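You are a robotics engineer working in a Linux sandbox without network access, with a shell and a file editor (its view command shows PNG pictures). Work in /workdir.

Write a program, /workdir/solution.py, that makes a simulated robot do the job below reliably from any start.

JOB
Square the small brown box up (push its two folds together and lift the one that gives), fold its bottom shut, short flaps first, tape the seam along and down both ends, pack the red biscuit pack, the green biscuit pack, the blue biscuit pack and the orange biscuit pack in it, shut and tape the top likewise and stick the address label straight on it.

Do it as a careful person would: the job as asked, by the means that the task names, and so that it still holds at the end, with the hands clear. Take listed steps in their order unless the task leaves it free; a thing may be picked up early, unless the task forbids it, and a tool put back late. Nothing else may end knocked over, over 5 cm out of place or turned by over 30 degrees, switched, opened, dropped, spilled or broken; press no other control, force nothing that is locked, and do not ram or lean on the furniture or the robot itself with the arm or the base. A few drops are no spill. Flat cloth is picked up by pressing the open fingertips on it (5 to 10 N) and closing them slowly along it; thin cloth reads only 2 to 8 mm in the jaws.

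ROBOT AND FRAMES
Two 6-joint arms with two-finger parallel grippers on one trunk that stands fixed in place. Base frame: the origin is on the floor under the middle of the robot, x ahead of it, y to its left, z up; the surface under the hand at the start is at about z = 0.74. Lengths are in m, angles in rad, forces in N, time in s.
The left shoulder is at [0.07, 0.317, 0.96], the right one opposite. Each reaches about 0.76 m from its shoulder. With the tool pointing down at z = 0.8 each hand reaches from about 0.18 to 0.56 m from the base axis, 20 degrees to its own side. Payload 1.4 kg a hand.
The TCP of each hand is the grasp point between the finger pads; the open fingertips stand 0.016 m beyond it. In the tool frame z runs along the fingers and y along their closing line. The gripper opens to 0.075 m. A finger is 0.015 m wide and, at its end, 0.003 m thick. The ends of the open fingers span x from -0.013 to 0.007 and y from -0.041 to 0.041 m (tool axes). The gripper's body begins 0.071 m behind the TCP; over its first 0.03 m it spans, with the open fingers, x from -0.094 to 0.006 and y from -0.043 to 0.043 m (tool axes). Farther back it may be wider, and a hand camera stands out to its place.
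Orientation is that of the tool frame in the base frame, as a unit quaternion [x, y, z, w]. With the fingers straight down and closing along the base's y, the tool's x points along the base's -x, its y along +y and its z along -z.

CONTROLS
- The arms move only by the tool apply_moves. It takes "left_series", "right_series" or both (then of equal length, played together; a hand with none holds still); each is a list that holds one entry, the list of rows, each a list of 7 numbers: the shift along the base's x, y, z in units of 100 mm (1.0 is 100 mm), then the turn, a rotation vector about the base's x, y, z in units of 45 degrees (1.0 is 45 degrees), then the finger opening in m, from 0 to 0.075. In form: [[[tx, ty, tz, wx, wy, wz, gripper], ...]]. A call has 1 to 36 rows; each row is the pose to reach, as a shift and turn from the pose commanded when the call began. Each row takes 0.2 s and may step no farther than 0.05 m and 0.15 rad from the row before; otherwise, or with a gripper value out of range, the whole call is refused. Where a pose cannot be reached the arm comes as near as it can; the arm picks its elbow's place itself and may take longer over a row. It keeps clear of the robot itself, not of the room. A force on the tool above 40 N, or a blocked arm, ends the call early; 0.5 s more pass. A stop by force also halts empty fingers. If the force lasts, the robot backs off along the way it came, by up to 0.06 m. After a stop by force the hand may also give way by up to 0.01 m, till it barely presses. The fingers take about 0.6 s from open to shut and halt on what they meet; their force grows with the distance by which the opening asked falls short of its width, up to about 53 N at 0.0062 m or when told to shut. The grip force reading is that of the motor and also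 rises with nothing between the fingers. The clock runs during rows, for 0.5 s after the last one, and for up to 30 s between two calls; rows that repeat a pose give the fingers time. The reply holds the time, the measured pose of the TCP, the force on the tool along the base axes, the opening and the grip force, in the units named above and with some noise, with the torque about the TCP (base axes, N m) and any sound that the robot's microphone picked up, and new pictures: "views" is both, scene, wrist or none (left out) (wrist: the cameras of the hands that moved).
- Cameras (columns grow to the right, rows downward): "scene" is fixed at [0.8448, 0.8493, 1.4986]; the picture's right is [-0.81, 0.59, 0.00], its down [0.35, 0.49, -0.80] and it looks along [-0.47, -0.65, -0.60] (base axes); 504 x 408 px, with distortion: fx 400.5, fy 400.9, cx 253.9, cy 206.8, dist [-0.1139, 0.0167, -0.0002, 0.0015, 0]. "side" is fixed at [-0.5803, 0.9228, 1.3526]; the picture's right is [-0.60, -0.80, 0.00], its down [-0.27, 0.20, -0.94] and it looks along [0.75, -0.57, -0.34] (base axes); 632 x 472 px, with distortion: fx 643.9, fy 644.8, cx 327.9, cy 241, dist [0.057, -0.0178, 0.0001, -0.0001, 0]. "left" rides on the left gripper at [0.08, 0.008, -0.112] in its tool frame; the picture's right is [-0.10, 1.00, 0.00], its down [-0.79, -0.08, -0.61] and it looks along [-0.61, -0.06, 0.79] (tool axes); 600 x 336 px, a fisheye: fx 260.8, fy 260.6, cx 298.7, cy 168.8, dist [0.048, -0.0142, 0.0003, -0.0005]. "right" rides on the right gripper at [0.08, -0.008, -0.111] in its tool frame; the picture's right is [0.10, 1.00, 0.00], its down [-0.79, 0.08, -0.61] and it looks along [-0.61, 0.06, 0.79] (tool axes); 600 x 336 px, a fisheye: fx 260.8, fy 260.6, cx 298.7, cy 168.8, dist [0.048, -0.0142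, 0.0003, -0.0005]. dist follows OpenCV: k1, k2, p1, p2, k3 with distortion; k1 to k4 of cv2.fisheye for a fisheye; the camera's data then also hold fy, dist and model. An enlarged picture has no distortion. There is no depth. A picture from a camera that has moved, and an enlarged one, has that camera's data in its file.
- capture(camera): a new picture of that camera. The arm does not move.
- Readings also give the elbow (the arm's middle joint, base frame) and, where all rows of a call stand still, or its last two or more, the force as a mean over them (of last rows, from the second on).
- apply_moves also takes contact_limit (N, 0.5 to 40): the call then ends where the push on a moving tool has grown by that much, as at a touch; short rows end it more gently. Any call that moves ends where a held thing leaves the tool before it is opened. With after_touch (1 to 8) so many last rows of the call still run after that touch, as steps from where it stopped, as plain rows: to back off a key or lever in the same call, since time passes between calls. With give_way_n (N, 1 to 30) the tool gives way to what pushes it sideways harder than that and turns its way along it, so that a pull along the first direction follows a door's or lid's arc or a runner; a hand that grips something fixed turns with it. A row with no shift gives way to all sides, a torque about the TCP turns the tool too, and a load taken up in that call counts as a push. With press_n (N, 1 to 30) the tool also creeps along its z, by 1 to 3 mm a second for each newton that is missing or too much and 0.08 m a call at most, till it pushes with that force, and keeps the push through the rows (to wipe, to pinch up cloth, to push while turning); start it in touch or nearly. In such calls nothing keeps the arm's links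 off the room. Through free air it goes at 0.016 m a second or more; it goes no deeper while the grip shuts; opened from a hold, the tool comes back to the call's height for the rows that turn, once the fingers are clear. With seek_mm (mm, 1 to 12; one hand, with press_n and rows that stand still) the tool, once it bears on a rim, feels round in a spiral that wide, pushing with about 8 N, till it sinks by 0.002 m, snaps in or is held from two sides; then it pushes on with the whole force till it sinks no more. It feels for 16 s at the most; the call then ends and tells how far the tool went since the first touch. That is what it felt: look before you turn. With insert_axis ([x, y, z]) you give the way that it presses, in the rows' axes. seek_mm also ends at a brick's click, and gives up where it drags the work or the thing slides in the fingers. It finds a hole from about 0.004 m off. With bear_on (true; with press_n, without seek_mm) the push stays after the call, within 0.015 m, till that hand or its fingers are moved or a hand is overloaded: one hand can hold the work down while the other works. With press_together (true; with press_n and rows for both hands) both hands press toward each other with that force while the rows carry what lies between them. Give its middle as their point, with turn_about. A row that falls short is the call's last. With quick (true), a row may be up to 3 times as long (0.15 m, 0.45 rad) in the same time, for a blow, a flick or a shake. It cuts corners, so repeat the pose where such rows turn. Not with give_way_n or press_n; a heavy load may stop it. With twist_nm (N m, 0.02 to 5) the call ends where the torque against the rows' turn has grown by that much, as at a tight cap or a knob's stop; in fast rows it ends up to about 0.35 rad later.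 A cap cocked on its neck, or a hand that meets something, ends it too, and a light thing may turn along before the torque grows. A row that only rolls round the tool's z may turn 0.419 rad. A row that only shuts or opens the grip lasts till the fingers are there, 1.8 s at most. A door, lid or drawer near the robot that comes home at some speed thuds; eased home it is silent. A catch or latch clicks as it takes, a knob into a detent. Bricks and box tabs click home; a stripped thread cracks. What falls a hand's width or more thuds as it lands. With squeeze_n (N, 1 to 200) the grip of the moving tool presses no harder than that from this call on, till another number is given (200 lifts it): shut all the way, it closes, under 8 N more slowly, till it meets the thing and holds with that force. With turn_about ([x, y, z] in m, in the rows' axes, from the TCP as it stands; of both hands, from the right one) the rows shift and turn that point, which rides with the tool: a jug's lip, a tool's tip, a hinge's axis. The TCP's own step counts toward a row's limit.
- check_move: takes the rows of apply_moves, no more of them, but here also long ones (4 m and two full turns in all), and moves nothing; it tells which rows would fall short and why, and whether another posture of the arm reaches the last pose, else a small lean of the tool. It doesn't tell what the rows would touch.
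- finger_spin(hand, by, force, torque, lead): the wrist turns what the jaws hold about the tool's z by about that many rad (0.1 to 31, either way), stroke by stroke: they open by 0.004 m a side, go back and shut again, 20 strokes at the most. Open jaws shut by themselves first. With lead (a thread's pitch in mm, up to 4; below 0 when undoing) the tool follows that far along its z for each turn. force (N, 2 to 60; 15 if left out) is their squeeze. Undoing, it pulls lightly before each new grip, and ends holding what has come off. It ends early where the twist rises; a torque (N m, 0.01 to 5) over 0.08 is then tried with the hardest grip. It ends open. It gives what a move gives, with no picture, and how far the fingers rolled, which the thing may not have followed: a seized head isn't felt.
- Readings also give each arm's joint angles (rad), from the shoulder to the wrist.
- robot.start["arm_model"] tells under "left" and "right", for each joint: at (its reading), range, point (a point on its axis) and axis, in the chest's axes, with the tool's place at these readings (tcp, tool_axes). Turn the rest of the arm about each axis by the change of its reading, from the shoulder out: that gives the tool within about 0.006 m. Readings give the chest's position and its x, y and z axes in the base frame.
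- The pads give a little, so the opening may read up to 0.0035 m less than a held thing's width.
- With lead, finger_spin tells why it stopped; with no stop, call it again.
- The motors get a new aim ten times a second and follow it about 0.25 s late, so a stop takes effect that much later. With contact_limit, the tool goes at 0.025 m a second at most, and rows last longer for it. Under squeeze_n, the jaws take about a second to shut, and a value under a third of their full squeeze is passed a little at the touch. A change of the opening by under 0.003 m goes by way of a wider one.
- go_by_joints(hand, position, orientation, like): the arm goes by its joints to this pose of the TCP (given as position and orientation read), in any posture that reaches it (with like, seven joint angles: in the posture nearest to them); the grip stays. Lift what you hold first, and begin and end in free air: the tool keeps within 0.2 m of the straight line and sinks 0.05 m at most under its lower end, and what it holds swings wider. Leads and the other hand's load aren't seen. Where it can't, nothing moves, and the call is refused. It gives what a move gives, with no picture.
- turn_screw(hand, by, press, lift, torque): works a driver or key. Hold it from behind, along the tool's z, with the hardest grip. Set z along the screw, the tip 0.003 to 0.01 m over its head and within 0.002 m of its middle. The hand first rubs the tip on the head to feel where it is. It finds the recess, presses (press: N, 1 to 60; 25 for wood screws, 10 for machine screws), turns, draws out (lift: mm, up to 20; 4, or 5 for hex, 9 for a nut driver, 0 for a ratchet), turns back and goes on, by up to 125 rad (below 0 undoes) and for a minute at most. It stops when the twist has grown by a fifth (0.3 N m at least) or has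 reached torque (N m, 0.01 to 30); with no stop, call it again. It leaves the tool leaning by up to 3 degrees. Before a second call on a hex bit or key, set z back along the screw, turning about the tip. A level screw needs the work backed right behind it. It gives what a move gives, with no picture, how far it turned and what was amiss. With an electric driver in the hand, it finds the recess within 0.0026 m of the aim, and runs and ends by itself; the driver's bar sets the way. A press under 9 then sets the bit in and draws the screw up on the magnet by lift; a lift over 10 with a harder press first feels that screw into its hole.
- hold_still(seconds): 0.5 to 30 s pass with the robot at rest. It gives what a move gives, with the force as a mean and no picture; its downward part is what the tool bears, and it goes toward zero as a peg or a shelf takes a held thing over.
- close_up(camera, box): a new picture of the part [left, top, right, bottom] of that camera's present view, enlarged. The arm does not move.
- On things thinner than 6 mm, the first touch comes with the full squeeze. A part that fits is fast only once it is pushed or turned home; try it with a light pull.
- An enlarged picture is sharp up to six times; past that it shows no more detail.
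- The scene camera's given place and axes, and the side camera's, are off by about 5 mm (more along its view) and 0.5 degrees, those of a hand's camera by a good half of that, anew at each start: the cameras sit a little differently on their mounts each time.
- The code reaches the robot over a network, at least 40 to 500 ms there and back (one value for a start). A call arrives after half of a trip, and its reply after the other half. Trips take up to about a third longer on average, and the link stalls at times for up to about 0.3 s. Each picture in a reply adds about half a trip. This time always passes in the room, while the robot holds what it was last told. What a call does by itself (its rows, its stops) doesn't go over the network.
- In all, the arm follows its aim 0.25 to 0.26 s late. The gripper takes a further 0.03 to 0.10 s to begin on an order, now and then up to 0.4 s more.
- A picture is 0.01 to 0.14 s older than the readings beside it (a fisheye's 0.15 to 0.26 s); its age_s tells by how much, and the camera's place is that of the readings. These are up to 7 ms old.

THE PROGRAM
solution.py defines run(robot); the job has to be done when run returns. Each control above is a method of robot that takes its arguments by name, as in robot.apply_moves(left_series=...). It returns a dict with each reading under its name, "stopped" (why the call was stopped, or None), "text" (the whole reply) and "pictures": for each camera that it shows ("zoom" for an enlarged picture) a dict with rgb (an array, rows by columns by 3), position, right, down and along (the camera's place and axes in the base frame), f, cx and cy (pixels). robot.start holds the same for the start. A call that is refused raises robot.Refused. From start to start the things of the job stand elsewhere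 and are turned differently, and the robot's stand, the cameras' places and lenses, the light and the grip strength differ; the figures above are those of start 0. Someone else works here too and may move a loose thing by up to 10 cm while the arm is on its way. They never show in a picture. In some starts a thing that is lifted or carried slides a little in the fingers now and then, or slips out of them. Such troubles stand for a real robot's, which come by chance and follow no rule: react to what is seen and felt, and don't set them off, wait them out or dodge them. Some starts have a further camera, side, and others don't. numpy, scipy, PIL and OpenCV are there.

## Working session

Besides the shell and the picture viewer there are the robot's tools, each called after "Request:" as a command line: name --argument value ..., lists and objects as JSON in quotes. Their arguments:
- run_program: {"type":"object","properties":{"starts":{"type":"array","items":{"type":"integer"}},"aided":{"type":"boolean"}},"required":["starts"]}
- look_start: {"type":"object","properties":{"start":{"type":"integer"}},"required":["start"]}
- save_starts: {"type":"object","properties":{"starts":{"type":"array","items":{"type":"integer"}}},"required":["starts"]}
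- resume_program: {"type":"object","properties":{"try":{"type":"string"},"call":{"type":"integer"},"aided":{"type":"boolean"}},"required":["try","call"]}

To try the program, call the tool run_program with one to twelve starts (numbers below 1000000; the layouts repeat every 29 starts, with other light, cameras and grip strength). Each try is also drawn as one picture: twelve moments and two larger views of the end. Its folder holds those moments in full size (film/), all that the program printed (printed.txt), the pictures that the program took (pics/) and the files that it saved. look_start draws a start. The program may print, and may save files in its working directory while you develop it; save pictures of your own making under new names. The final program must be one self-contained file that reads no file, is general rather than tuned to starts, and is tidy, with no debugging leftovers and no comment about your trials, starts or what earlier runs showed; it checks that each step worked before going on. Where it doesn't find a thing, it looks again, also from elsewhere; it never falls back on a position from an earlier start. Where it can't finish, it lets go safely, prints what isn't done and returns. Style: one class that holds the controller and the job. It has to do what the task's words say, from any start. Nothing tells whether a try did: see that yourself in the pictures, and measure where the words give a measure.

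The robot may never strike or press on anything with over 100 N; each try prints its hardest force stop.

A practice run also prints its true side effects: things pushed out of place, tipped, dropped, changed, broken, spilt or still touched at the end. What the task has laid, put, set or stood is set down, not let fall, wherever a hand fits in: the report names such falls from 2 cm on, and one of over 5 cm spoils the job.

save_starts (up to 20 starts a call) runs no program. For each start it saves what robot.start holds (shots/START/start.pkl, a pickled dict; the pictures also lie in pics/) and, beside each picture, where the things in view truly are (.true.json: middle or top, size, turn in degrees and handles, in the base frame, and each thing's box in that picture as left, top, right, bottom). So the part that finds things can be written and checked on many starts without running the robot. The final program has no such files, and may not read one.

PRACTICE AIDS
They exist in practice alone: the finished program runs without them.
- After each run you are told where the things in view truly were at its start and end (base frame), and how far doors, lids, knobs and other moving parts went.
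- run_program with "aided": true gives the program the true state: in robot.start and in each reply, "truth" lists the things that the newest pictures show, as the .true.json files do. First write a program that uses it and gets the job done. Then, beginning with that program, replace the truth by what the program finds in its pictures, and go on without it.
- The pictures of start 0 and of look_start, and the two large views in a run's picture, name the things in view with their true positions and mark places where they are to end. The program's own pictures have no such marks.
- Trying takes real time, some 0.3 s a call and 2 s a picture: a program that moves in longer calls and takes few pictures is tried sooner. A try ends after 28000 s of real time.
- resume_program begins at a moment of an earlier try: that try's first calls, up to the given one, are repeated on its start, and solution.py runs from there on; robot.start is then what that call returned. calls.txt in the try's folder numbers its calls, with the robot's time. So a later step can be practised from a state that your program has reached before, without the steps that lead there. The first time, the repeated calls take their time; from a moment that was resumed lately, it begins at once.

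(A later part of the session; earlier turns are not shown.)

Request:
run_program --starts '[1,8,19,20,21,22,23,24,25,26,27,28]' --aided false

```text
start 1: the program ran to its end; ended at 265 s after 156 calls; force stops 0; side effects: none; picture: runs/077_start1/film.png
truly, at the start (base frame, m): small brown box middle [0.444, 0.055, 0.742], turned -90.0 degrees; red biscuit pack middle [0.437, 0.325, 0.767], turned 93.0 degrees; small brown box inside top [0.402, 0.055, 0.818], turned -90.0 degrees; green biscuit pack middle [0.532, 0.337, 0.767], turned 96.0 degrees; blue biscuit pack middle [0.418, 0.467, 0.767], turned 99.0 degrees; orange biscuit pack middle [0.513, 0.48, 0.767], turned 102.0 degrees; address label middle [0.5, -0.485, 0.823], turned -90.0 degrees; small brown box back bottom flap middle [0.358, -0.095, 0.751], turned to 0.0 degrees (shut 90.0, open 0.0); small brown box right bottom flap middle [0.362, -0.13, 0.744], turned to -0.0 degrees (shut 90.0, open 0.0); small brown box front bottom flap middle [0.358, 0.055, 0.742], turned to 0.0 degrees (shut 90.0, open 0.0); small brown box left bottom flap middle [0.362, 0.09, 0.748], turned to 0.0 degrees (shut 90.0, open 0.0); small brown box back wall middle [0.445, -0.095, 0.751], turned to 178.0 degrees (shut 90.0, open 0.0); small brown box left wall middle [0.444, 0.09, 0.748], turned to 2.0 degrees (shut 90.0, open 0.0); small brown box back top flap middle [0.531, -0.095, 0.751], turned to 0.0 degrees (shut 90.0, open 0.0); small brown box front top flap middle [0.531, 0.055, 0.742], turned to 0.0 degrees (shut 90.0, open 0.0); small brown box left top flap middle [0.527, 0.09, 0.748], turned to 0.0 degrees (shut 90.0, open 0.0)
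truly, at the end (base frame, m): small brown box middle [0.386, -0.068, 0.864], turned -71.0 degrees; red biscuit pack middle [0.437, 0.325, 0.767], turned 93.0 degrees; green biscuit pack middle [0.532, 0.337, 0.767], turned 96.0 degrees; blue biscuit pack middle [0.418, 0.467, 0.767], turned 99.0 degrees; orange biscuit pack middle [0.513, 0.48, 0.767], turned 102.0 degrees; address label middle [0.5, -0.485, 0.823], turned -90.0 degrees; small brown box front bottom flap middle [0.386, -0.068, 0.95], turned to 0.1 degrees (shut 90.0, open 0.0); small brown box right bottom flap middle [0.495, -0.153, 0.946], turned to 0.0 degrees (shut 90.0, open 0.0); small brown box left bottom flap middle [0.424, 0.059, 0.946], turned to 0.0 degrees (shut 90.0, open 0.0); red tape gun middle [0.383, -0.394, 0.777], turned 66.0 degrees; small brown box right wall middle [0.495, -0.153, 0.864], turned to 87.2 degrees (shut 90.0, open 0.0); small brown box left wall middle [0.424, 0.059, 0.864], turned to 87.2 degrees (shut 90.0, open 0.0); small brown box front top flap middle [0.386, -0.068, 0.778], turned to 0.2 degrees (shut 90.0, open 0.0); small brown box right top flap middle [0.495, -0.153, 0.782], turned to 0.0 degrees (shut 90.0, open 0.0); small brown box left top flap middle [0.424, 0.058, 0.782], turned to 1.1 degrees (shut 90.0, open 0.0); tape board middle [0.455, -0.405, 0.744], turned -90.0 degrees
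truly, parts that move: small brown box back bottom flap turns from 90 (shut) to 0 (open) degrees: 0 at the start, 0 to 0 on the way, 0 at the end; small brown box right bottom flap turns from 90 (shut) to 0 (open) degrees: -0 at the start, -0 to 0.1 on the way, 0 at the end; small brown box front bottom flap turns from 90 (shut) to 0 (open) degrees: 0 at the start, 0 to 0.1 on the way, 0.1 at the end; small brown box left bottom flap turns from 90 (shut) to 0 (open) degrees: 0 at the start, 0 to 0 on the way, 0 at the end; small brown box back wall turns from 90 (shut) to 0 (open) degrees: 178 at the start, 45 to 178 on the way, 92.8 at the end; small brown box left wall turns from 90 (shut) to 0 (open) degrees: 2 at the start, 2 to 135 on the way, 87.2 at the end; small brown box back top flap turns from 90 (shut) to 0 (open) degrees: 0 at the start, 0 to 0 on the way, 0 at the end; small brown box front top flap turns from 90 (shut) to 0 (open) degrees: 0 at the start, 0 to 0.2 on the way, 0.2 at the end
FAILED TypeError('<run_path>.Packer.attempt() argument after ** must be a mapping, not numpy.ndarray')

start 8: the program ran to its end; ended at 652 s after 351 calls; force stops 0; side effects: none; picture: runs/077_start8/film.png
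truly, at the start (base frame, m): small brown box middle [0.526, 0.084, 0.742], turned -96.0 degrees; red biscuit pack middle [0.442, 0.579, 0.767], turned -62.0 degrees; small brown box inside top [0.484, 0.088, 0.818], turned -96.0 degrees; green biscuit pack middle [0.361, 0.528, 0.767], turned -59.0 degrees; blue biscuit pack middle [0.519, 0.458, 0.767], turned -56.0 degrees; orange biscuit pack middle [0.439, 0.406, 0.767], turned -53.0 degrees; address label middle [0.523, -0.432, 0.823], turned -89.0 degrees; tape board middle [0.477, -0.353, 0.744], turned -89.0 degrees; red tape gun middle [0.475, -0.271, 0.777], turned 6.0 degrees; label feeder middle [0.549, -0.432, 0.785], turned -89.0 degrees; pack board middle [0.44, 0.493, 0.744], turned -147.0 degrees; small brown box right bottom flap middle [0.424, -0.092, 0.744], turned to -0.0 degrees (shut 90.0, open 0.0); small brown box back bottom flap middle [0.424, -0.056, 0.751], turned to 0.0 degrees (shut 90.0, open 0.0); small brown box right wall middle [0.506, -0.101, 0.744], turned to 2.0 degrees (shut 90.0, open 0.0); small brown box back wall middle [0.51, -0.065, 0.751], turned to 178.0 degrees (shut 90.0, open 0.0)
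truly, at the end (base frame, m): small brown box middle [0.45, 0.081, 0.79], turned -106.0 degrees; red biscuit pack middle [0.422, 0.147, 0.766], turned -108.0 degrees; small brown box inside top [0.376, 0.103, 0.748], turned -106.0 degrees; green biscuit pack middle [0.361, 0.528, 0.767], turned -59.0 degrees; blue biscuit pack middle [0.519, 0.458, 0.767], turned -56.0 degrees; orange biscuit pack middle [0.439, 0.406, 0.767], turned -53.0 degrees; address label middle [0.524, -0.432, 0.823], turned -89.0 degrees; small brown box back top flap middle [0.302, 0.122, 0.876], turned to 0.8 degrees (shut 90.0, open 0.0); small brown box left top flap middle [0.407, 0.208, 0.872], turned to 1.0 degrees (shut 90.0, open 0.0); small brown box back wall middle [0.302, 0.122, 0.79], turned to 91.0 degrees (shut 90.0, open 0.0); small brown box left wall middle [0.407, 0.209, 0.79], turned to 89.0 degrees (shut 90.0, open 0.0); red tape gun middle [0.387, -0.338, 0.777], turned 73.0 degrees; small brown box front top flap middle [0.45, 0.081, 0.876], turned to 0.1 degrees (shut 90.0, open 0.0); small brown box left bottom flap middle [0.397, 0.172, 0.745], turned to 89.7 degrees (shut 90.0, open 0.0); small brown box right top flap middle [0.345, -0.005, 0.872], turned to 0.5 degrees (shut 90.0, open 0.0); small brown box back bottom flap middle [0.338, 0.111, 0.742], turned to 90.0 degrees (shut 90.0, open 0.0)
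truly, parts that move: small brown box right bottom flap turns from 90 (shut) to 0 (open) degrees: -0 at the start, -0 to 119.5 on the way, 89.7 at the end; small brown box back bottom flap turns from 90 (shut) to 0 (open) degrees: 0 at the start, -1.2 to 90.3 on the way, 90 at the end; small brown box right wall turns from 90 (shut) to 0 (open) degrees: 2 at the start, 2 to 135 on the way, 89 at the end; small brown box back wall turns from 90 (shut) to 0 (open) degrees: 178 at the start, 45 to 178 on the way, 91 at the end; small brown box left bottom flap turns from 90 (shut) to 0 (open) degrees: 0 at the start, 0 to 118.3 on the way, 89.7 at the end; small brown box front bottom flap turns from 90 (shut) to 0 (open) degrees: 0 at the start, -0.3 to 90.3 on the way, 90 at the end; small brown box left wall turns from 90 (shut) to 0 (open) degrees: 2 at the start, 2 to 135 on the way, 89 at the end; small brown box left top flap turns from 90 (shut) to 0 (open) degrees: 0 at the start, 0 to 4.2 on the way, 1 at the end
FAILED TypeError('<run_path>.Packer.attempt() argument after ** must be a mapping, not numpy.ndarray')

start 19: the program ran to its end; ended at 1052 s after 623 calls; force stops 0; side effects: none; picture: runs/077_start19/film.png
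truly, at the start (base frame, m): small brown box middle [0.463, 0.135, 0.742], turned -109.0 degrees; red biscuit pack middle [0.492, 0.379, 0.767], turned 158.0 degrees; small brown box inside top [0.423, 0.149, 0.818], turned -109.0 degrees; green biscuit pack middle [0.522, 0.47, 0.767], turned 161.0 degrees; blue biscuit pack middle [0.355, 0.423, 0.767], turned 164.0 degrees; orange biscuit pack middle [0.385, 0.514, 0.767], turned 167.0 degrees; address label middle [0.517, -0.428, 0.823], turned -87.0 degrees; tape board middle [0.468, -0.35, 0.744], turned -87.0 degrees; red tape gun middle [0.463, -0.268, 0.777], turned 8.0 degrees; label feeder middle [0.543, -0.427, 0.785], turned -87.0 degrees; pack board middle [0.438, 0.446, 0.744], turned 72.0 degrees; small brown box right wall middle [0.402, -0.04, 0.744], turned to 2.0 degrees (shut 90.0, open 0.0); small brown box right top flap middle [0.48, -0.067, 0.744], turned to -0.0 degrees (shut 90.0, open 0.0); small brown box right bottom flap middle [0.324, -0.013, 0.744], turned to -0.0 degrees (shut 90.0, open 0.0); small brown box back wall middle [0.414, -0.007, 0.751], turned to 178.0 degrees (shut 90.0, open 0.0); small brown box back top flap middle [0.495, -0.035, 0.751], turned to 0.0 degrees (shut 90.0, open 0.0)
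truly, at the end (base frame, m): small brown box middle [0.448, 0.104, 0.79], turned -6.0 degrees; red biscuit pack middle [0.386, 0.073, 0.766], turned 180.0 degrees; small brown box inside top [0.44, 0.027, 0.748], turned -6.0 degrees; green biscuit pack middle [0.493, 0.064, 0.766], turned 170.0 degrees; blue biscuit pack middle [0.38, 0.012, 0.766], turned 174.0 degrees; orange biscuit pack middle [0.485, 0.0, 0.766], turned 175.0 degrees; address label middle [0.438, 0.003, 0.84], turned -96.0 degrees; small brown box left top flap middle [0.367, 0.035, 0.834], turned to 89.9 degrees (shut 90.0, open 0.0); small brown box front top flap middle [0.444, 0.066, 0.838], turned to 90.2 degrees (shut 90.0, open 0.0); red tape gun middle [0.459, -0.269, 0.777], turned 9.0 degrees; small brown box left wall middle [0.329, 0.038, 0.79], turned to 89.7 degrees (shut 90.0, open 0.0); tape board middle [0.468, -0.35, 0.744], turned -87.0 degrees; small brown box back wall middle [0.433, -0.049, 0.79], turned to 90.3 degrees (shut 90.0, open 0.0); small brown box back top flap middle [0.437, -0.011, 0.838], turned to 89.9 degrees (shut 90.0, open 0.0); small brown box left bottom flap middle [0.367, 0.035, 0.745], turned to 89.7 degrees (shut 90.0, open 0.0); pack board middle [0.438, 0.446, 0.744], turned 72.0 degrees
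truly, parts that move: small brown box right wall turns from 90 (shut) to 0 (open) degrees: 2 at the start, 2 to 135 on the way, 89.7 at the end; small brown box right top flap turns from 90 (shut) to 0 (open) degrees: -0 at the start, -0 to 115.7 on the way, 89.9 at the end; small brown box right bottom flap turns from 90 (shut) to 0 (open) degrees: -0 at the start, -0 to 117.7 on the way, 89.7 at the end; small brown box back wall turns from 90 (shut) to 0 (open) degrees: 178 at the start, 45 to 178 on the way, 90.3 at the end; small brown box back top flap turns from 90 (shut) to 0 (open) degrees: 0 at the start, -2.2 to 90.3 on the way, 89.9 at the end; small brown box back bottom flap turns from 90 (shut) to 0 (open) degrees: 0 at the start, -1.3 to 90.3 on the way, 90 at the end; small brown box left bottom flap turns from 90 (shut) to 0 (open) degrees: 0 at the start, 0 to 117.4 on the way, 89.7 at the end; small brown box front bottom flap turns from 90 (shut) to 0 (open) degrees: 0 at the start, -0.2 to 90.3 on the way, 90 at the end

start 20: the program ran to its end; ended at 1102 s after 606 calls; force stops 0; side effects: none; picture: runs/077_start20/film.png
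truly, at the start (base frame, m): small brown box middle [0.493, 0.068, 0.742], turned -106.0 degrees; red biscuit pack middle [0.567, 0.452, 0.767], turned -90.0 degrees; small brown box inside top [0.453, 0.079, 0.819], turned -106.0 degrees; green biscuit pack middle [0.471, 0.444, 0.767], turned -87.0 degrees; blue biscuit pack middle [0.579, 0.309, 0.767], turned -84.0 degrees; orange biscuit pack middle [0.484, 0.3, 0.767], turned -81.0 degrees; address label middle [0.567, -0.476, 0.823], turned -85.0 degrees; small brown box back bottom flap middle [0.369, -0.053, 0.751], turned to 0.0 degrees (shut 90.0, open 0.0); small brown box right bottom flap middle [0.363, -0.087, 0.744], turned to -0.0 degrees (shut 90.0, open 0.0); small brown box back wall middle [0.452, -0.076, 0.751], turned to 178.0 degrees (shut 90.0, open 0.0); small brown box front bottom flap middle [0.41, 0.091, 0.742], turned to -0.0 degrees (shut 90.0, open 0.0); small brown box left bottom flap middle [0.424, 0.124, 0.748], turned to 0.0 degrees (shut 90.0, open 0.0); small brown box back top flap middle [0.535, -0.1, 0.751], turned to 0.0 degrees (shut 90.0, open 0.0); small brown box left wall middle [0.503, 0.101, 0.748], turned to 2.0 degrees (shut 90.0, open 0.0); small brown box front top flap middle [0.576, 0.044, 0.742], turned to -0.0 degrees (shut 90.0, open 0.0); small brown box left top flap middle [0.582, 0.079, 0.748], turned to 0.0 degrees (shut 90.0, open 0.0)
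truly, at the end (base frame, m): small brown box middle [0.449, 0.106, 0.79], turned -6.0 degrees; red biscuit pack middle [0.387, 0.073, 0.766], turned -2.0 degrees; small brown box inside top [0.441, 0.03, 0.748], turned -6.0 degrees; green biscuit pack middle [0.494, 0.07, 0.766], turned -11.0 degrees; orange biscuit pack middle [0.489, 0.0, 0.766], turned -6.0 degrees; address label middle [0.446, 0.002, 0.84], turned -95.0 degrees; small brown box left top flap middle [0.369, 0.037, 0.834], turned to 89.9 degrees (shut 90.0, open 0.0); small brown box front top flap middle [0.445, 0.068, 0.838], turned to 90.2 degrees (shut 90.0, open 0.0); small brown box left wall middle [0.331, 0.04, 0.79], turned to 89.2 degrees (shut 90.0, open 0.0); small brown box back wall middle [0.435, -0.047, 0.79], turned to 90.8 degrees (shut 90.0, open 0.0); small brown box back top flap middle [0.439, -0.009, 0.838], turned to 89.9 degrees (shut 90.0, open 0.0); red tape gun middle [0.51, -0.318, 0.777], turned 9.0 degrees; small brown box left bottom flap middle [0.369, 0.037, 0.745], turned to 89.7 degrees (shut 90.0, open 0.0); small brown box front bottom flap middle [0.445, 0.068, 0.742], turned to 90.0 degrees (shut 90.0, open 0.0); pack board middle [0.525, 0.376, 0.744], turned -175.0 degrees; tape board middle [0.516, -0.4, 0.744], turned -85.0 degrees
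truly, parts that move: small brown box back bottom flap turns from 90 (shut) to 0 (open) degrees: 0 at the start, -2.8 to 90.3 on the way, 90 at the end; small brown box right bottom flap turns from 90 (shut) to 0 (open) degrees: -0 at the start, -0 to 117.4 on the way, 89.7 at the end; small brown box back wall turns from 90 (shut) to 0 (open) degrees: 178 at the start, 45 to 178 on the way, 90.8 at the end; small brown box front bottom flap turns from 90 (shut) to 0 (open) degrees: -0 at the start, -0.4 to 90.3 on the way, 90 at the end; small brown box left bottom flap turns from 90 (shut) to 0 (open) degrees: 0 at the start, 0 to 119.7 on the way, 89.7 at the end; small brown box back top flap turns from 90 (shut) to 0 (open) degrees: 0 at the start, -2.5 to 90.3 on the way, 89.9 at the end; small brown box left wall turns from 90 (shut) to 0 (open) degrees: 2 at the start, 2 to 135 on the way, 89.2 at the end; small brown box front top flap turns from 90 (shut) to 0 (open) degrees: -0 at the start, -2.5 to 90.3 on the way, 90.2 at the end

start 21: the program ran to its end; ended at 1098 s after 666 calls; force stops 0; side effects: none; picture: runs/077_start21/film.png
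truly, at the start (base frame, m): small brown box middle [0.495, 0.155, 0.742], turned -90.0 degrees; red biscuit pack middle [0.464, 0.561, 0.767], turned 5.0 degrees; small brown box inside top [0.452, 0.155, 0.818], turned -90.0 degrees; green biscuit pack middle [0.48, 0.466, 0.767], turned 8.0 degrees; blue biscuit pack middle [0.606, 0.584, 0.767], turned 11.0 degrees; orange biscuit pack middle [0.622, 0.489, 0.767], turned 14.0 degrees; address label middle [0.55, -0.385, 0.823], turned -90.0 degrees; small brown box back bottom flap middle [0.408, 0.005, 0.751], turned to 0.0 degrees (shut 90.0, open 0.0); small brown box right bottom flap middle [0.412, -0.03, 0.744], turned to -0.0 degrees (shut 90.0, open 0.0); small brown box front bottom flap middle [0.408, 0.155, 0.742], turned to 0.0 degrees (shut 90.0, open 0.0); small brown box left bottom flap middle [0.412, 0.19, 0.748], turned to 0.0 degrees (shut 90.0, open 0.0); small brown box back wall middle [0.495, 0.005, 0.751], turned to 178.0 degrees (shut 90.0, open 0.0); small brown box left wall middle [0.495, 0.19, 0.748], turned to 2.0 degrees (shut 90.0, open 0.0); small brown box back top flap middle [0.581, 0.005, 0.751], turned to 0.0 degrees (shut 90.0, open 0.0); red tape gun middle [0.504, -0.223, 0.777], turned 5.0 degrees; small brown box front top flap middle [0.581, 0.155, 0.742], turned to 0.0 degrees (shut 90.0, open 0.0)
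truly, at the end (base frame, m): small brown box middle [0.433, 0.107, 0.79], turned -6.0 degrees; red biscuit pack middle [0.373, 0.077, 0.766], turned -3.0 degrees; small brown box inside top [0.426, 0.03, 0.748], turned -6.0 degrees; green biscuit pack middle [0.486, 0.07, 0.766], turned -3.0 degrees; blue biscuit pack middle [0.372, 0.015, 0.766], turned -6.0 degrees; orange biscuit pack middle [0.479, 0.006, 0.766], turned -3.0 degrees; address label middle [0.429, 0.003, 0.84], turned -97.0 degrees; small brown box left top flap middle [0.353, 0.038, 0.834], turned to 89.9 degrees (shut 90.0, open 0.0); small brown box front top flap middle [0.43, 0.069, 0.838], turned to 90.2 degrees (shut 90.0, open 0.0); small brown box left wall middle [0.315, 0.041, 0.79], turned to 89.7 degrees (shut 90.0, open 0.0); small brown box back wall middle [0.419, -0.046, 0.79], turned to 90.3 degrees (shut 90.0, open 0.0); small brown box back top flap middle [0.423, -0.008, 0.838], turned to 89.9 degrees (shut 90.0, open 0.0); red tape gun middle [0.506, -0.222, 0.777], turned 4.0 degrees; small brown box left bottom flap middle [0.353, 0.038, 0.745], turned to 89.7 degrees (shut 90.0, open 0.0); tape board middle [0.505, -0.305, 0.744], turned -90.0 degrees; small brown box front bottom flap middle [0.43, 0.069, 0.742], turned to 90.0 degrees (shut 90.0, open 0.0)
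truly, parts that move: small brown box back bottom flap turns from 90 (shut) to 0 (open) degrees: 0 at the start, -2.6 to 90.3 on the way, 90 at the end; small brown box right bottom flap turns from 90 (shut) to 0 (open) degrees: -0 at the start, -0 to 119.1 on the way, 89.7 at the end; small brown box front bottom flap turns from 90 (shut) to 0 (open) degrees: 0 at the start, -0.3 to 90.3 on the way, 90 at the end; small brown box left bottom flap turns from 90 (shut) to 0 (open) degrees: 0 at the start, 0 to 119.8 on the way, 89.7 at the end; small brown box back wall turns from 90 (shut) to 0 (open) degrees: 178 at the start, 45 to 178 on the way, 90.3 at the end; small brown box left wall turns from 90 (shut) to 0 (open) degrees: 2 at the start, 2 to 135 on the way, 89.7 at the end; small brown box back top flap turns from 90 (shut) to 0 (open) degrees: 0 at the start, -1.9 to 90.3 on the way, 89.9 at the end; small brown box front top flap turns from 90 (shut) to 0 (open) degrees: 0 at the start, -1.9 to 90.3 on the way, 90.2 at the end

start 22: the program ran to its end; ended at 1097 s after 661 calls; force stops 0; side effects: none; picture: runs/077_start22/film.png
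truly, at the start (base frame, m): small brown box middle [0.495, 0.125, 0.742], turned -81.0 degrees; red biscuit pack middle [0.498, 0.539, 0.767], turned -8.0 degrees; small brown box inside top [0.453, 0.118, 0.818], turned -81.0 degrees; green biscuit pack middle [0.492, 0.443, 0.767], turned -5.0 degrees; blue biscuit pack middle [0.642, 0.531, 0.767], turned -2.0 degrees; orange biscuit pack middle [0.636, 0.435, 0.767], turned 1.0 degrees; address label middle [0.574, -0.383, 0.823], turned -89.0 degrees; small brown box back bottom flap middle [0.432, -0.036, 0.751], turned to 0.0 degrees (shut 90.0, open 0.0); small brown box front bottom flap middle [0.409, 0.112, 0.742], turned to 0.0 degrees (shut 90.0, open 0.0); small brown box left bottom flap middle [0.408, 0.147, 0.748], turned to 0.0 degrees (shut 90.0, open 0.0); small brown box back wall middle [0.517, -0.023, 0.751], turned to 178.0 degrees (shut 90.0, open 0.0); small brown box left wall middle [0.489, 0.16, 0.748], turned to 2.0 degrees (shut 90.0, open 0.0); small brown box back top flap middle [0.603, -0.01, 0.751], turned to 0.0 degrees (shut 90.0, open 0.0); red tape gun middle [0.524, -0.222, 0.777], turned 6.0 degrees; small brown box front top flap middle [0.58, 0.138, 0.742], turned to 0.0 degrees (shut 90.0, open 0.0); small brown box left top flap middle [0.571, 0.172, 0.748], turned to 0.0 degrees (shut 90.0, open 0.0)
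truly, at the end (base frame, m): small brown box middle [0.449, 0.11, 0.79], turned -5.0 degrees; red biscuit pack middle [0.388, 0.08, 0.766], turned -1.0 degrees; small brown box inside top [0.442, 0.033, 0.748], turned -5.0 degrees; green biscuit pack middle [0.494, 0.07, 0.766], turned -12.0 degrees; blue biscuit pack middle [0.383, 0.017, 0.766], turned -5.0 degrees; orange biscuit pack middle [0.486, 0.009, 0.766], turned -4.0 degrees; address label middle [0.443, 0.005, 0.84], turned -96.0 degrees; small brown box left top flap middle [0.369, 0.04, 0.834], turned to 89.9 degrees (shut 90.0, open 0.0); small brown box front top flap middle [0.445, 0.072, 0.838], turned to 90.2 degrees (shut 90.0, open 0.0); small brown box left wall middle [0.331, 0.043, 0.79], turned to 89.3 degrees (shut 90.0, open 0.0); small brown box back wall middle [0.437, -0.043, 0.79], turned to 90.7 degrees (shut 90.0, open 0.0); small brown box back top flap middle [0.44, -0.005, 0.838], turned to 89.9 degrees (shut 90.0, open 0.0); red tape gun middle [0.525, -0.22, 0.777], turned 5.0 degrees; small brown box left bottom flap middle [0.369, 0.04, 0.745], turned to 89.7 degrees (shut 90.0, open 0.0); tape board middle [0.527, -0.304, 0.744], turned -89.0 degrees; small brown box front bottom flap middle [0.445, 0.072, 0.742], turned to 90.0 degrees (shut 90.0, open 0.0)
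truly, parts that move: small brown box back bottom flap turns from 90 (shut) to 0 (open) degrees: 0 at the start, -2.6 to 90.3 on the way, 90 at the end; small brown box front bottom flap turns from 90 (shut) to 0 (open) degrees: 0 at the start, -0.2 to 90.3 on the way, 90 at the end; small brown box left bottom flap turns from 90 (shut) to 0 (open) degrees: 0 at the start, 0 to 118.3 on the way, 89.7 at the end; small brown box back wall turns from 90 (shut) to 0 (open) degrees: 178 at the start, 45 to 178 on the way, 90.7 at the end; small brown box left wall turns from 90 (shut) to 0 (open) degrees: 2 at the start, 2 to 135 on the way, 89.3 at the end; small brown box back top flap turns from 90 (shut) to 0 (open) degrees: 0 at the start, -2 to 90.3 on the way, 89.9 at the end; small brown box front top flap turns from 90 (shut) to 0 (open) degrees: 0 at the start, -2.3 to 90.3 on the way, 90.2 at the end; small brown box left top flap turns from 90 (shut) to 0 (open) degrees: 0 at the start, 0 to 116.3 on the way, 89.9 at the end

start 23: the program ran to its end; ended at 1610 s after 920 calls; force stops 0; side effects: none; picture: runs/077_start23/film.png
truly, at the start (base frame, m): small brown box middle [0.403, 0.146, 0.742], turned -99.0 degrees; red biscuit pack middle [0.469, 0.445, 0.767], turned 166.0 degrees; small brown box inside top [0.362, 0.152, 0.818], turned -99.0 degrees; green biscuit pack middle [0.485, 0.539, 0.767], turned 169.0 degrees; blue biscuit pack middle [0.327, 0.469, 0.767], turned 172.0 degrees; orange biscuit pack middle [0.343, 0.564, 0.767], turned 175.0 degrees; address label middle [0.431, -0.384, 0.823], turned -91.0 degrees; small brown box back bottom flap middle [0.294, 0.012, 0.751], turned to 0.0 degrees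 (shut 90.0, open 0.0); small brown box back wall middle [0.379, -0.002, 0.751], turned to 178.0 degrees (shut 90.0, open 0.0); small brown box front bottom flap middle [0.318, 0.16, 0.742], turned to 0.0 degrees (shut 90.0, open 0.0); small brown box left bottom flap middle [0.328, 0.194, 0.748], turned to 0.0 degrees (shut 90.0, open 0.0); small brown box back top flap middle [0.464, -0.016, 0.751], turned to 0.0 degrees (shut 90.0, open 0.0); small brown box left wall middle [0.409, 0.18, 0.748], turned to 2.0 degrees (shut 90.0, open 0.0); small brown box front top flap middle [0.488, 0.132, 0.742], turned to 0.0 degrees (shut 90.0, open 0.0); red tape gun middle [0.387, -0.221, 0.777], turned 4.0 degrees; small brown box left top flap middle [0.49, 0.167, 0.748], turned to 0.0 degrees (shut 90.0, open 0.0)
truly, at the end (base frame, m): small brown box middle [0.455, 0.093, 0.79], turned -25.0 degrees; red biscuit pack middle [0.389, 0.083, 0.766], turned 159.0 degrees; small brown box inside top [0.423, 0.023, 0.748], turned -25.0 degrees; green biscuit pack middle [0.487, 0.041, 0.766], turned 150.0 degrees; blue biscuit pack middle [0.367, 0.027, 0.766], turned 156.0 degrees; orange biscuit pack middle [0.462, -0.018, 0.766], turned 157.0 degrees; address label middle [0.431, -0.384, 0.823], turned -91.0 degrees; red tape gun middle [0.311, -0.287, 0.777], turned 81.0 degrees; small brown box left top flap middle [0.357, 0.054, 0.834], turned to 89.8 degrees (shut 90.0, open 0.0); small brown box left wall middle [0.322, 0.069, 0.79], turned to 89.0 degrees (shut 90.0, open 0.0); tape board middle [0.387, -0.303, 0.744], turned -91.0 degrees; small brown box front top flap middle [0.439, 0.058, 0.838], turned to 90.2 degrees (shut 90.0, open 0.0); label feeder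 middle [0.457, -0.384, 0.785], turned -91.0 degrees; small brown box back wall middle [0.393, -0.048, 0.79], turned to 91.0 degrees (shut 90.0, open 0.0); small brown box back top flap middle [0.409, -0.013, 0.838], turned to 89.8 degrees (shut 90.0, open 0.0); small brown box left bottom flap middle [0.357, 0.054, 0.745], turned to 89.7 degrees (shut 90.0, open 0.0)
truly, parts that move: small brown box back bottom flap turns from 90 (shut) to 0 (open) degrees: 0 at the start, -2.6 to 90.3 on the way, 90 at the end; small brown box back wall turns from 90 (shut) to 0 (open) degrees: 178 at the start, 45 to 178 on the way, 91 at the end; small brown box front bottom flap turns from 90 (shut) to 0 (open) degrees: 0 at the start, -0.4 to 90.3 on the way, 90 at the end; small brown box left bottom flap turns from 90 (shut) to 0 (open) degrees: 0 at the start, 0 to 118.8 on the way, 89.7 at the end; small brown box back top flap turns from 90 (shut) to 0 (open) degrees: 0 at the start, -2.5 to 90.3 on the way, 89.8 at the end; small brown box left wall turns from 90 (shut) to 0 (open) degrees: 2 at the start, 2 to 135 on the way, 89 at the end; small brown box front top flap turns from 90 (shut) to 0 (open) degrees: 0 at the start, -3.1 to 90.3 on the way, 90.2 at the end; small brown box left top flap turns from 90 (shut) to 0 (open) degrees: 0 at the start, 0 to 117.9 on the way, 89.8 at the end
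FAILED RuntimeError('giving up after four tries')

start 24: the program ran to its end; ended at 1252 s after 633 calls; force stops 0; side effects: none; picture: runs/077_start24/film.png
truly, at the start (base frame, m): small brown box middle [0.345, 0.131, 0.742], turned -70.0 degrees; red biscuit pack middle [0.305, 0.468, 0.767], turned 24.0 degrees; small brown box inside top [0.306, 0.116, 0.818], turned -70.0 degrees; green biscuit pack middle [0.351, 0.384, 0.767], turned 27.0 degrees; blue biscuit pack middle [0.432, 0.536, 0.767], turned 30.0 degrees; orange biscuit pack middle [0.478, 0.452, 0.767], turned 33.0 degrees; address label middle [0.443, -0.441, 0.823], turned -91.0 degrees; small brown box front bottom flap middle [0.264, 0.101, 0.742], turned to 0.0 degrees (shut 90.0, open 0.0); small brown box back bottom flap middle [0.315, -0.04, 0.751], turned to 0.0 degrees (shut 90.0, open 0.0); small brown box left bottom flap middle [0.256, 0.136, 0.748], turned to 0.0 degrees (shut 90.0, open 0.0); pack board middle [0.392, 0.46, 0.744], turned -62.0 degrees; small brown box back wall middle [0.396, -0.01, 0.751], turned to 178.0 degrees (shut 90.0, open 0.0); small brown box left wall middle [0.333, 0.164, 0.748], turned to 2.0 degrees (shut 90.0, open 0.0); small brown box front top flap middle [0.426, 0.16, 0.742], turned to 0.0 degrees (shut 90.0, open 0.0); small brown box left top flap middle [0.411, 0.192, 0.748], turned to 0.0 degrees (shut 90.0, open 0.0); small brown box back top flap middle [0.477, 0.019, 0.751], turned to 0.0 degrees (shut 90.0, open 0.0)
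truly, at the end (base frame, m): small brown box middle [0.439, 0.109, 0.79], turned -6.0 degrees; red biscuit pack middle [0.376, 0.078, 0.766], turned -2.0 degrees; green biscuit pack middle [0.485, 0.07, 0.766], turned -11.0 degrees; orange biscuit pack middle [0.478, 0.006, 0.766], turned -5.0 degrees; address label middle [0.43, 0.009, 0.84], turned -97.0 degrees; red tape gun middle [0.4, -0.279, 0.777], turned 3.0 degrees; small brown box left top flap middle [0.358, 0.042, 0.834], turned to 89.9 degrees (shut 90.0, open 0.0); small brown box front top flap middle [0.434, 0.071, 0.838], turned to 90.2 degrees (shut 90.0, open 0.0); tape board middle [0.4, -0.36, 0.744], turned -91.0 degrees; small brown box left wall middle [0.32, 0.045, 0.79], turned to 88.8 degrees (shut 90.0, open 0.0); small brown box back wall middle [0.425, -0.044, 0.79], turned to 91.2 degrees (shut 90.0, open 0.0); small brown box back top flap middle [0.429, -0.006, 0.838], turned to 89.9 degrees (shut 90.0, open 0.0); pack board middle [0.392, 0.46, 0.744], turned -62.0 degrees; label feeder middle [0.469, -0.441, 0.785], turned -91.0 degrees; small brown box left bottom flap middle [0.358, 0.042, 0.745], turned to 89.7 degrees (shut 90.0, open 0.0); small brown box front bottom flap middle [0.434, 0.071, 0.742], turned to 90.0 degrees (shut 90.0, open 0.0)
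truly, parts that move: small brown box front bottom flap turns from 90 (shut) to 0 (open) degrees: 0 at the start, -0.2 to 90.3 on the way, 90 at the end; small brown box back bottom flap turns from 90 (shut) to 0 (open) degrees: 0 at the start, -1.4 to 90.3 on the way, 90 at the end; small brown box left bottom flap turns from 90 (shut) to 0 (open) degrees: 0 at the start, 0 to 119.8 on the way, 89.7 at the end; small brown box back wall turns from 90 (shut) to 0 (open) degrees: 178 at the start, 45 to 178 on the way, 91.2 at the end; small brown box left wall turns from 90 (shut) to 0 (open) degrees: 2 at the start, 2 to 135 on the way, 88.8 at the end; small brown box front top flap turns from 90 (shut) to 0 (open) degrees: 0 at the start, -2.3 to 90.3 on the way, 90.2 at the end; small brown box left top flap turns from 90 (shut) to 0 (open) degrees: 0 at the start, 0 to 117.2 on the way, 89.9 at the end; small brown box back top flap turns from 90 (shut) to 0 (open) degrees: 0 at the start, -1.3 to 90.3 on the way, 89.9 at the end

start 25: the program ran to its end; ended at 994 s after 606 calls; force stops 0; side effects: none; picture: runs/077_start25/film.png
truly, at the start (base frame, m): small brown box middle [0.369, 0.082, 0.742], turned -62.0 degrees; red biscuit pack middle [0.472, 0.337, 0.767], turned 141.0 degrees; small brown box inside top [0.332, 0.062, 0.818], turned -62.0 degrees; green biscuit pack middle [0.526, 0.417, 0.767], turned 144.0 degrees; blue biscuit pack middle [0.353, 0.419, 0.767], turned 147.0 degrees; orange biscuit pack middle [0.407, 0.498, 0.767], turned 150.0 degrees; address label middle [0.502, -0.476, 0.823], turned -87.0 degrees; small brown box front bottom flap middle [0.293, 0.041, 0.742], turned to 0.0 degrees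 (shut 90.0, open 0.0); small brown box left bottom flap middle [0.28, 0.074, 0.748], turned to 0.0 degrees (shut 90.0, open 0.0); small brown box back bottom flap middle [0.364, -0.091, 0.751], turned to 0.0 degrees (shut 90.0, open 0.0); small brown box left wall middle [0.352, 0.113, 0.748], turned to 2.0 degrees (shut 90.0, open 0.0); small brown box back wall middle [0.44, -0.05, 0.751], turned to 178.0 degrees (shut 90.0, open 0.0); small brown box front top flap middle [0.445, 0.123, 0.742], turned to 0.0 degrees (shut 90.0, open 0.0); small brown box left top flap middle [0.425, 0.152, 0.748], turned to 0.0 degrees (shut 90.0, open 0.0); small brown box back top flap middle [0.516, -0.009, 0.751], turned to 0.0 degrees (shut 90.0, open 0.0); pack board middle [0.44, 0.418, 0.744], turned 56.0 degrees
truly, at the end (base frame, m): small brown box middle [0.434, 0.102, 0.79], turned -7.0 degrees; red biscuit pack middle [0.37, 0.071, 0.766], turned 176.0 degrees; small brown box inside top [0.425, 0.026, 0.748], turned -7.0 degrees; green biscuit pack middle [0.476, 0.058, 0.766], turned 171.0 degrees; blue biscuit pack middle [0.366, 0.01, 0.766], turned 173.0 degrees; orange biscuit pack middle [0.472, -0.003, 0.766], turned 174.0 degrees; address label middle [0.429, -0.002, 0.84], turned -97.0 degrees; small brown box left top flap middle [0.353, 0.034, 0.834], turned to 89.9 degrees (shut 90.0, open 0.0); small brown box front top flap middle [0.43, 0.064, 0.838], turned to 90.2 degrees (shut 90.0, open 0.0); red tape gun middle [0.447, -0.32, 0.777], turned 7.0 degrees; small brown box left wall middle [0.315, 0.038, 0.79], turned to 89.2 degrees (shut 90.0, open 0.0); small brown box back wall middle [0.418, -0.051, 0.79], turned to 90.8 degrees (shut 90.0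, open 0.0); small brown box back top flap middle [0.422, -0.013, 0.838], turned to 89.8 degrees (shut 90.0, open 0.0); tape board middle [0.453, -0.399, 0.744], turned -87.0 degrees; pack board middle [0.44, 0.418, 0.744], turned 56.0 degrees; small brown box left bottom flap middle [0.353, 0.034, 0.745], turned to 89.7 degrees (shut 90.0, open 0.0)
truly, parts that move: small brown box front bottom flap turns from 90 (shut) to 0 (open) degrees: 0 at the start, -0.4 to 90.3 on the way, 90 at the end; small brown box left bottom flap turns from 90 (shut) to 0 (open) degrees: 0 at the start, 0 to 117.5 on the way, 89.7 at the end; small brown box back bottom flap turns from 90 (shut) to 0 (open) degrees: 0 at the start, -1.1 to 90.3 on the way, 90 at the end; small brown box left wall turns from 90 (shut) to 0 (open) degrees: 2 at the start, 2 to 135 on the way, 89.2 at the end; small brown box back wall turns from 90 (shut) to 0 (open) degrees: 178 at the start, 45 to 178 on the way, 90.8 at the end; small brown box front top flap turns from 90 (shut) to 0 (open) degrees: 0 at the start, -2.2 to 90.3 on the way, 90.2 at the end; small brown box left top flap turns from 90 (shut) to 0 (open) degrees: 0 at the start, 0 to 113.2 on the way, 89.9 at the end; small brown box back top flap turns from 90 (shut) to 0 (open) degrees: 0 at the start, -1.8 to 90.3 on the way, 89.8 at the end

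start 26: the program ran to its end; ended at 1176 s after 621 calls; force stops 0; side effects: none; picture: runs/077_start26/film.png
truly, at the start (base frame, m): small brown box middle [0.523, 0.132, 0.742], turned -116.0 degrees; red biscuit pack middle [0.429, 0.527, 0.767], turned -15.0 degrees; small brown box inside top [0.485, 0.151, 0.818], turned -116.0 degrees; green biscuit pack middle [0.412, 0.432, 0.767], turned -12.0 degrees; blue biscuit pack middle [0.571, 0.501, 0.767], turned -9.0 degrees; orange biscuit pack middle [0.553, 0.406, 0.767], turned -6.0 degrees; address label middle [0.539, -0.428, 0.823], turned -89.0 degrees; tape board middle [0.492, -0.349, 0.744], turned -89.0 degrees; red tape gun middle [0.489, -0.267, 0.777], turned 6.0 degrees; label feeder middle [0.565, -0.427, 0.785], turned -89.0 degrees; pack board middle [0.491, 0.466, 0.744], turned -100.0 degrees; small brown box right wall middle [0.441, -0.034, 0.744], turned to 2.0 degrees (shut 90.0, open 0.0); small brown box right top flap middle [0.516, -0.07, 0.744], turned to -0.0 degrees (shut 90.0, open 0.0); small brown box right bottom flap middle [0.368, 0.003, 0.744], turned to -0.0 degrees (shut 90.0, open 0.0); small brown box back wall middle [0.457, -0.002, 0.751], turned to 178.0 degrees (shut 90.0, open 0.0); small brown box back top flap middle [0.535, -0.04, 0.751], turned to 0.0 degrees (shut 90.0, open 0.0)
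truly, at the end (base frame, m): small brown box middle [0.436, 0.121, 0.79], turned -5.0 degrees; red biscuit pack middle [0.379, 0.086, 0.766], turned 0.0 degrees; small brown box inside top [0.43, 0.045, 0.748], turned -5.0 degrees; green biscuit pack middle [0.488, 0.084, 0.766], turned -6.0 degrees; blue biscuit pack middle [0.376, 0.028, 0.766], turned -6.0 degrees; orange biscuit pack middle [0.484, 0.021, 0.766], turned -1.0 degrees; address label middle [0.434, 0.018, 0.84], turned -96.0 degrees; small brown box left top flap middle [0.357, 0.051, 0.834], turned to 89.9 degrees (shut 90.0, open 0.0); small brown box front top flap middle [0.433, 0.083, 0.838], turned to 90.2 degrees (shut 90.0, open 0.0); small brown box left wall middle [0.319, 0.054, 0.79], turned to 89.5 degrees (shut 90.0, open 0.0); red tape gun middle [0.487, -0.277, 0.777], turned 4.0 degrees; small brown box back wall middle [0.424, -0.032, 0.79], turned to 90.5 degrees (shut 90.0, open 0.0); small brown box back top flap middle [0.427, 0.006, 0.838], turned to 89.9 degrees (shut 90.0, open 0.0); small brown box left bottom flap middle [0.357, 0.051, 0.745], turned to 89.7 degrees (shut 90.0, open 0.0); tape board middle [0.492, -0.349, 0.744], turned -89.0 degrees; small brown box front bottom flap middle [0.433, 0.083, 0.742], turned to 90.0 degrees (shut 90.0, open 0.0)
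truly, parts that move: small brown box right wall turns from 90 (shut) to 0 (open) degrees: 2 at the start, 2 to 135 on the way, 89.5 at the end; small brown box right top flap turns from 90 (shut) to 0 (open) degrees: -0 at the start, -0 to 115.6 on the way, 89.9 at the end; small brown box right bottom flap turns from 90 (shut) to 0 (open) degrees: -0 at the start, -0 to 116.9 on the way, 89.7 at the end; small brown box back wall turns from 90 (shut) to 0 (open) degrees: 178 at the start, 45 to 178 on the way, 90.5 at the end; small brown box back top flap turns from 90 (shut) to 0 (open) degrees: 0 at the start, -1.6 to 90.3 on the way, 89.9 at the end; small brown box left bottom flap turns from 90 (shut) to 0 (open) degrees: 0 at the start, 0 to 117.4 on the way, 89.7 at the end; small brown box front bottom flap turns from 90 (shut) to 0 (open) degrees: 0 at the start, -0.2 to 90.3 on the way, 90 at the end; small brown box left wall turns from 90 (shut) to 0 (open) degrees: 2 at the start, 2 to 135 on the way, 89.5 at the end

start 27: the program ran to its end; ended at 546 s after 281 calls; force stops 0; side effects: tape gun is still touched; order carton back bottom is still touched; order carton front bottom is still touched; picture: runs/077_start27/film.png
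truly, at the start (base frame, m): small brown box middle [0.434, 0.177, 0.742], turned -102.0 degrees; red biscuit pack middle [0.422, 0.614, 0.767], turned -82.0 degrees; small brown box inside top [0.393, 0.186, 0.818], turned -102.0 degrees; green biscuit pack middle [0.328, 0.594, 0.767], turned -79.0 degrees; blue biscuit pack middle [0.452, 0.473, 0.767], turned -76.0 degrees; orange biscuit pack middle [0.358, 0.453, 0.767], turned -73.0 degrees; address label middle [0.525, -0.385, 0.823], turned -90.0 degrees; small brown box back bottom flap middle [0.317, 0.049, 0.751], turned to 0.0 degrees (shut 90.0, open 0.0); small brown box right bottom flap middle [0.314, 0.014, 0.744], turned to -0.0 degrees (shut 90.0, open 0.0); small brown box back wall middle [0.402, 0.031, 0.751], turned to 178.0 degrees (shut 90.0, open 0.0); small brown box front bottom flap middle [0.349, 0.196, 0.742], turned to 0.0 degrees (shut 90.0, open 0.0); small brown box back top flap middle [0.486, 0.012, 0.751], turned to 0.0 degrees (shut 90.0, open 0.0); small brown box left bottom flap middle [0.361, 0.229, 0.748], turned to 0.0 degrees (shut 90.0, open 0.0); small brown box left wall middle [0.441, 0.212, 0.748], turned to 2.0 degrees (shut 90.0, open 0.0); pack board middle [0.39, 0.533, 0.744], turned -168.0 degrees; small brown box front top flap middle [0.518, 0.159, 0.742], turned to 0.0 degrees (shut 90.0, open 0.0)
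truly, at the end (base frame, m): small brown box middle [0.409, -0.05, 0.864], turned -23.0 degrees; red biscuit pack middle [0.422, 0.614, 0.767], turned -82.0 degrees; small brown box inside top [0.439, 0.02, 0.906], turned -23.0 degrees; green biscuit pack middle [0.328, 0.594, 0.767], turned -79.0 degrees; blue biscuit pack middle [0.452, 0.473, 0.767], turned -76.0 degrees; orange biscuit pack middle [0.358, 0.453, 0.767], turned -73.0 degrees; address label middle [0.525, -0.385, 0.823], turned -90.0 degrees; small brown box left bottom flap middle [0.372, 0.049, 0.908], turned to 90.0 degrees (shut 90.0, open 0.0); small brown box front bottom flap middle [0.424, -0.015, 0.913], turned to 89.3 degrees (shut 90.0, open 0.0); small brown box back bottom flap middle [0.455, 0.056, 0.912], turned to 90.3 degrees (shut 90.0, open 0.0); red tape gun middle [0.577, -0.048, 1.046], turned -42.0 degrees; small brown box left wall middle [0.337, 0.065, 0.864], turned to 89.8 degrees (shut 90.0, open 0.0); small brown box right bottom flap middle [0.507, -0.009, 0.908], turned to 90.0 degrees (shut 90.0, open 0.0); small brown box back wall middle [0.47, 0.091, 0.864], turned to 90.2 degrees (shut 90.0, open 0.0); small brown box right wall middle [0.542, -0.024, 0.864], turned to 89.8 degrees (shut 90.0, open 0.0); small brown box left top flap middle [0.337, 0.064, 0.781], turned to 1.0 degrees (shut 90.0, open 0.0)
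truly, parts that move: small brown box back bottom flap turns from 90 (shut) to 0 (open) degrees: 0 at the start, -1.3 to 90.3 on the way, 90.3 at the end; small brown box right bottom flap turns from 90 (shut) to 0 (open) degrees: -0 at the start, -0 to 113.8 on the way, 90 at the end; small brown box back wall turns from 90 (shut) to 0 (open) degrees: 178 at the start, 45 to 178 on the way, 90.2 at the end; small brown box front bottom flap turns from 90 (shut) to 0 (open) degrees: 0 at the start, -0.3 to 90.3 on the way, 89.3 at the end; small brown box back top flap turns from 90 (shut) to 0 (open) degrees: 0 at the start, -1.2 to 1.3 on the way, 1.3 at the end; small brown box left bottom flap turns from 90 (shut) to 0 (open) degrees: 0 at the start, 0 to 117.8 on the way, 90 at the end; small brown box left wall turns from 90 (shut) to 0 (open) degrees: 2 at the start, 2 to 135 on the way, 89.8 at the end; small brown box front top flap turns from 90 (shut) to 0 (open) degrees: 0 at the start, 0 to 2.1 on the way, 1.5 at the end
FAILED RuntimeError('giving up after four tries')

start 28: the program ran to its end; ended at 1009 s after 620 calls; force stops 0; side effects: none; picture: runs/077_start28/film.png
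truly, at the start (base frame, m): red biscuit pack middle [0.45, 0.424, 0.767], turned 124.0 degrees; small brown box inside top [0.437, 0.207, 0.818], turned -120.0 degrees; green biscuit pack middle [0.525, 0.484, 0.767], turned 127.0 degrees; blue biscuit pack middle [0.359, 0.536, 0.767], turned 130.0 degrees; orange biscuit pack middle [0.434, 0.596, 0.767], turned 133.0 degrees; address label middle [0.496, -0.338, 0.823], turned -90.0 degrees; small brown box right bottom flap middle [0.309, 0.067, 0.744], turned to -0.0 degrees (shut 90.0, open 0.0); small brown box back bottom flap middle [0.323, 0.1, 0.751], turned to 0.0 degrees (shut 90.0, open 0.0); small brown box back wall middle [0.398, 0.056, 0.751], turned to 178.0 degrees (shut 90.0, open 0.0); small brown box back top flap middle [0.472, 0.012, 0.751], turned to 0.0 degrees (shut 90.0, open 0.0); red tape gun middle [0.45, -0.176, 0.777], turned 5.0 degrees; small brown box front bottom flap middle [0.399, 0.229, 0.742], turned to 0.0 degrees (shut 90.0, open 0.0); small brown box left bottom flap middle [0.42, 0.257, 0.748], turned to 0.0 degrees (shut 90.0, open 0.0); small brown box left wall middle [0.491, 0.216, 0.748], turned to 2.0 degrees (shut 90.0, open 0.0); pack board middle [0.442, 0.51, 0.744], turned 39.0 degrees; small brown box front top flap middle [0.548, 0.142, 0.742], turned to 0.0 degrees (shut 90.0, open 0.0)
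truly, at the end (base frame, m): small brown box middle [0.439, 0.126, 0.79], turned -6.0 degrees; red biscuit pack middle [0.377, 0.094, 0.766], turned 178.0 degrees; small brown box inside top [0.431, 0.05, 0.748], turned -6.0 degrees; green biscuit pack middle [0.484, 0.086, 0.766], turned 170.0 degrees; blue biscuit pack middle [0.373, 0.034, 0.766], turned 173.0 degrees; orange biscuit pack middle [0.478, 0.022, 0.766], turned 175.0 degrees; address label middle [0.43, 0.022, 0.84], turned -97.0 degrees; small brown box left top flap middle [0.358, 0.058, 0.834], turned to 89.9 degrees (shut 90.0, open 0.0); small brown box front top flap middle [0.435, 0.088, 0.838], turned to 90.2 degrees (shut 90.0, open 0.0); small brown box left wall middle [0.32, 0.061, 0.79], turned to 89.5 degrees (shut 90.0, open 0.0); red tape gun middle [0.449, -0.176, 0.777], turned 4.0 degrees; tape board middle [0.451, -0.258, 0.744], turned -90.0 degrees; small brown box back top flap middle [0.428, 0.011, 0.838], turned to 89.9 degrees (shut 90.0, open 0.0); small brown box left bottom flap middle [0.358, 0.058, 0.745], turned to 89.7 degrees (shut 90.0, open 0.0); small brown box back wall middle [0.424, -0.027, 0.79], turned to 90.5 degrees (shut 90.0, open 0.0); label feeder middle [0.522, -0.338, 0.785], turned -90.0 degrees
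truly, parts that move: small brown box right bottom flap turns from 90 (shut) to 0 (open) degrees: -0 at the start, -0 to 112.1 on the way, 89.7 at the end; small brown box back bottom flap turns from 90 (shut) to 0 (open) degrees: 0 at the start, -2.1 to 90.3 on the way, 90 at the end; small brown box back wall turns from 90 (shut) to 0 (open) degrees: 178 at the start, 45 to 178 on the way, 90.5 at the end; small brown box back top flap turns from 90 (shut) to 0 (open) degrees: 0 at the start, -2.8 to 90.3 on the way, 89.9 at the end; small brown box front bottom flap turns from 90 (shut) to 0 (open) degrees: 0 at the start, -0.4 to 90.3 on the way, 90 at the end; small brown box left bottom flap turns from 90 (shut) to 0 (open) degrees: 0 at the start, 0 to 116.2 on the way, 89.7 at the end; small brown box left wall turns from 90 (shut) to 0 (open) degrees: 2 at the start, 2 to 135 on the way, 89.5 at the end; small brown box front top flap turns from 90 (shut) to 0 (open) degrees: 0 at the start, -2 to 90.3 on the way, 90.2 at the end
```

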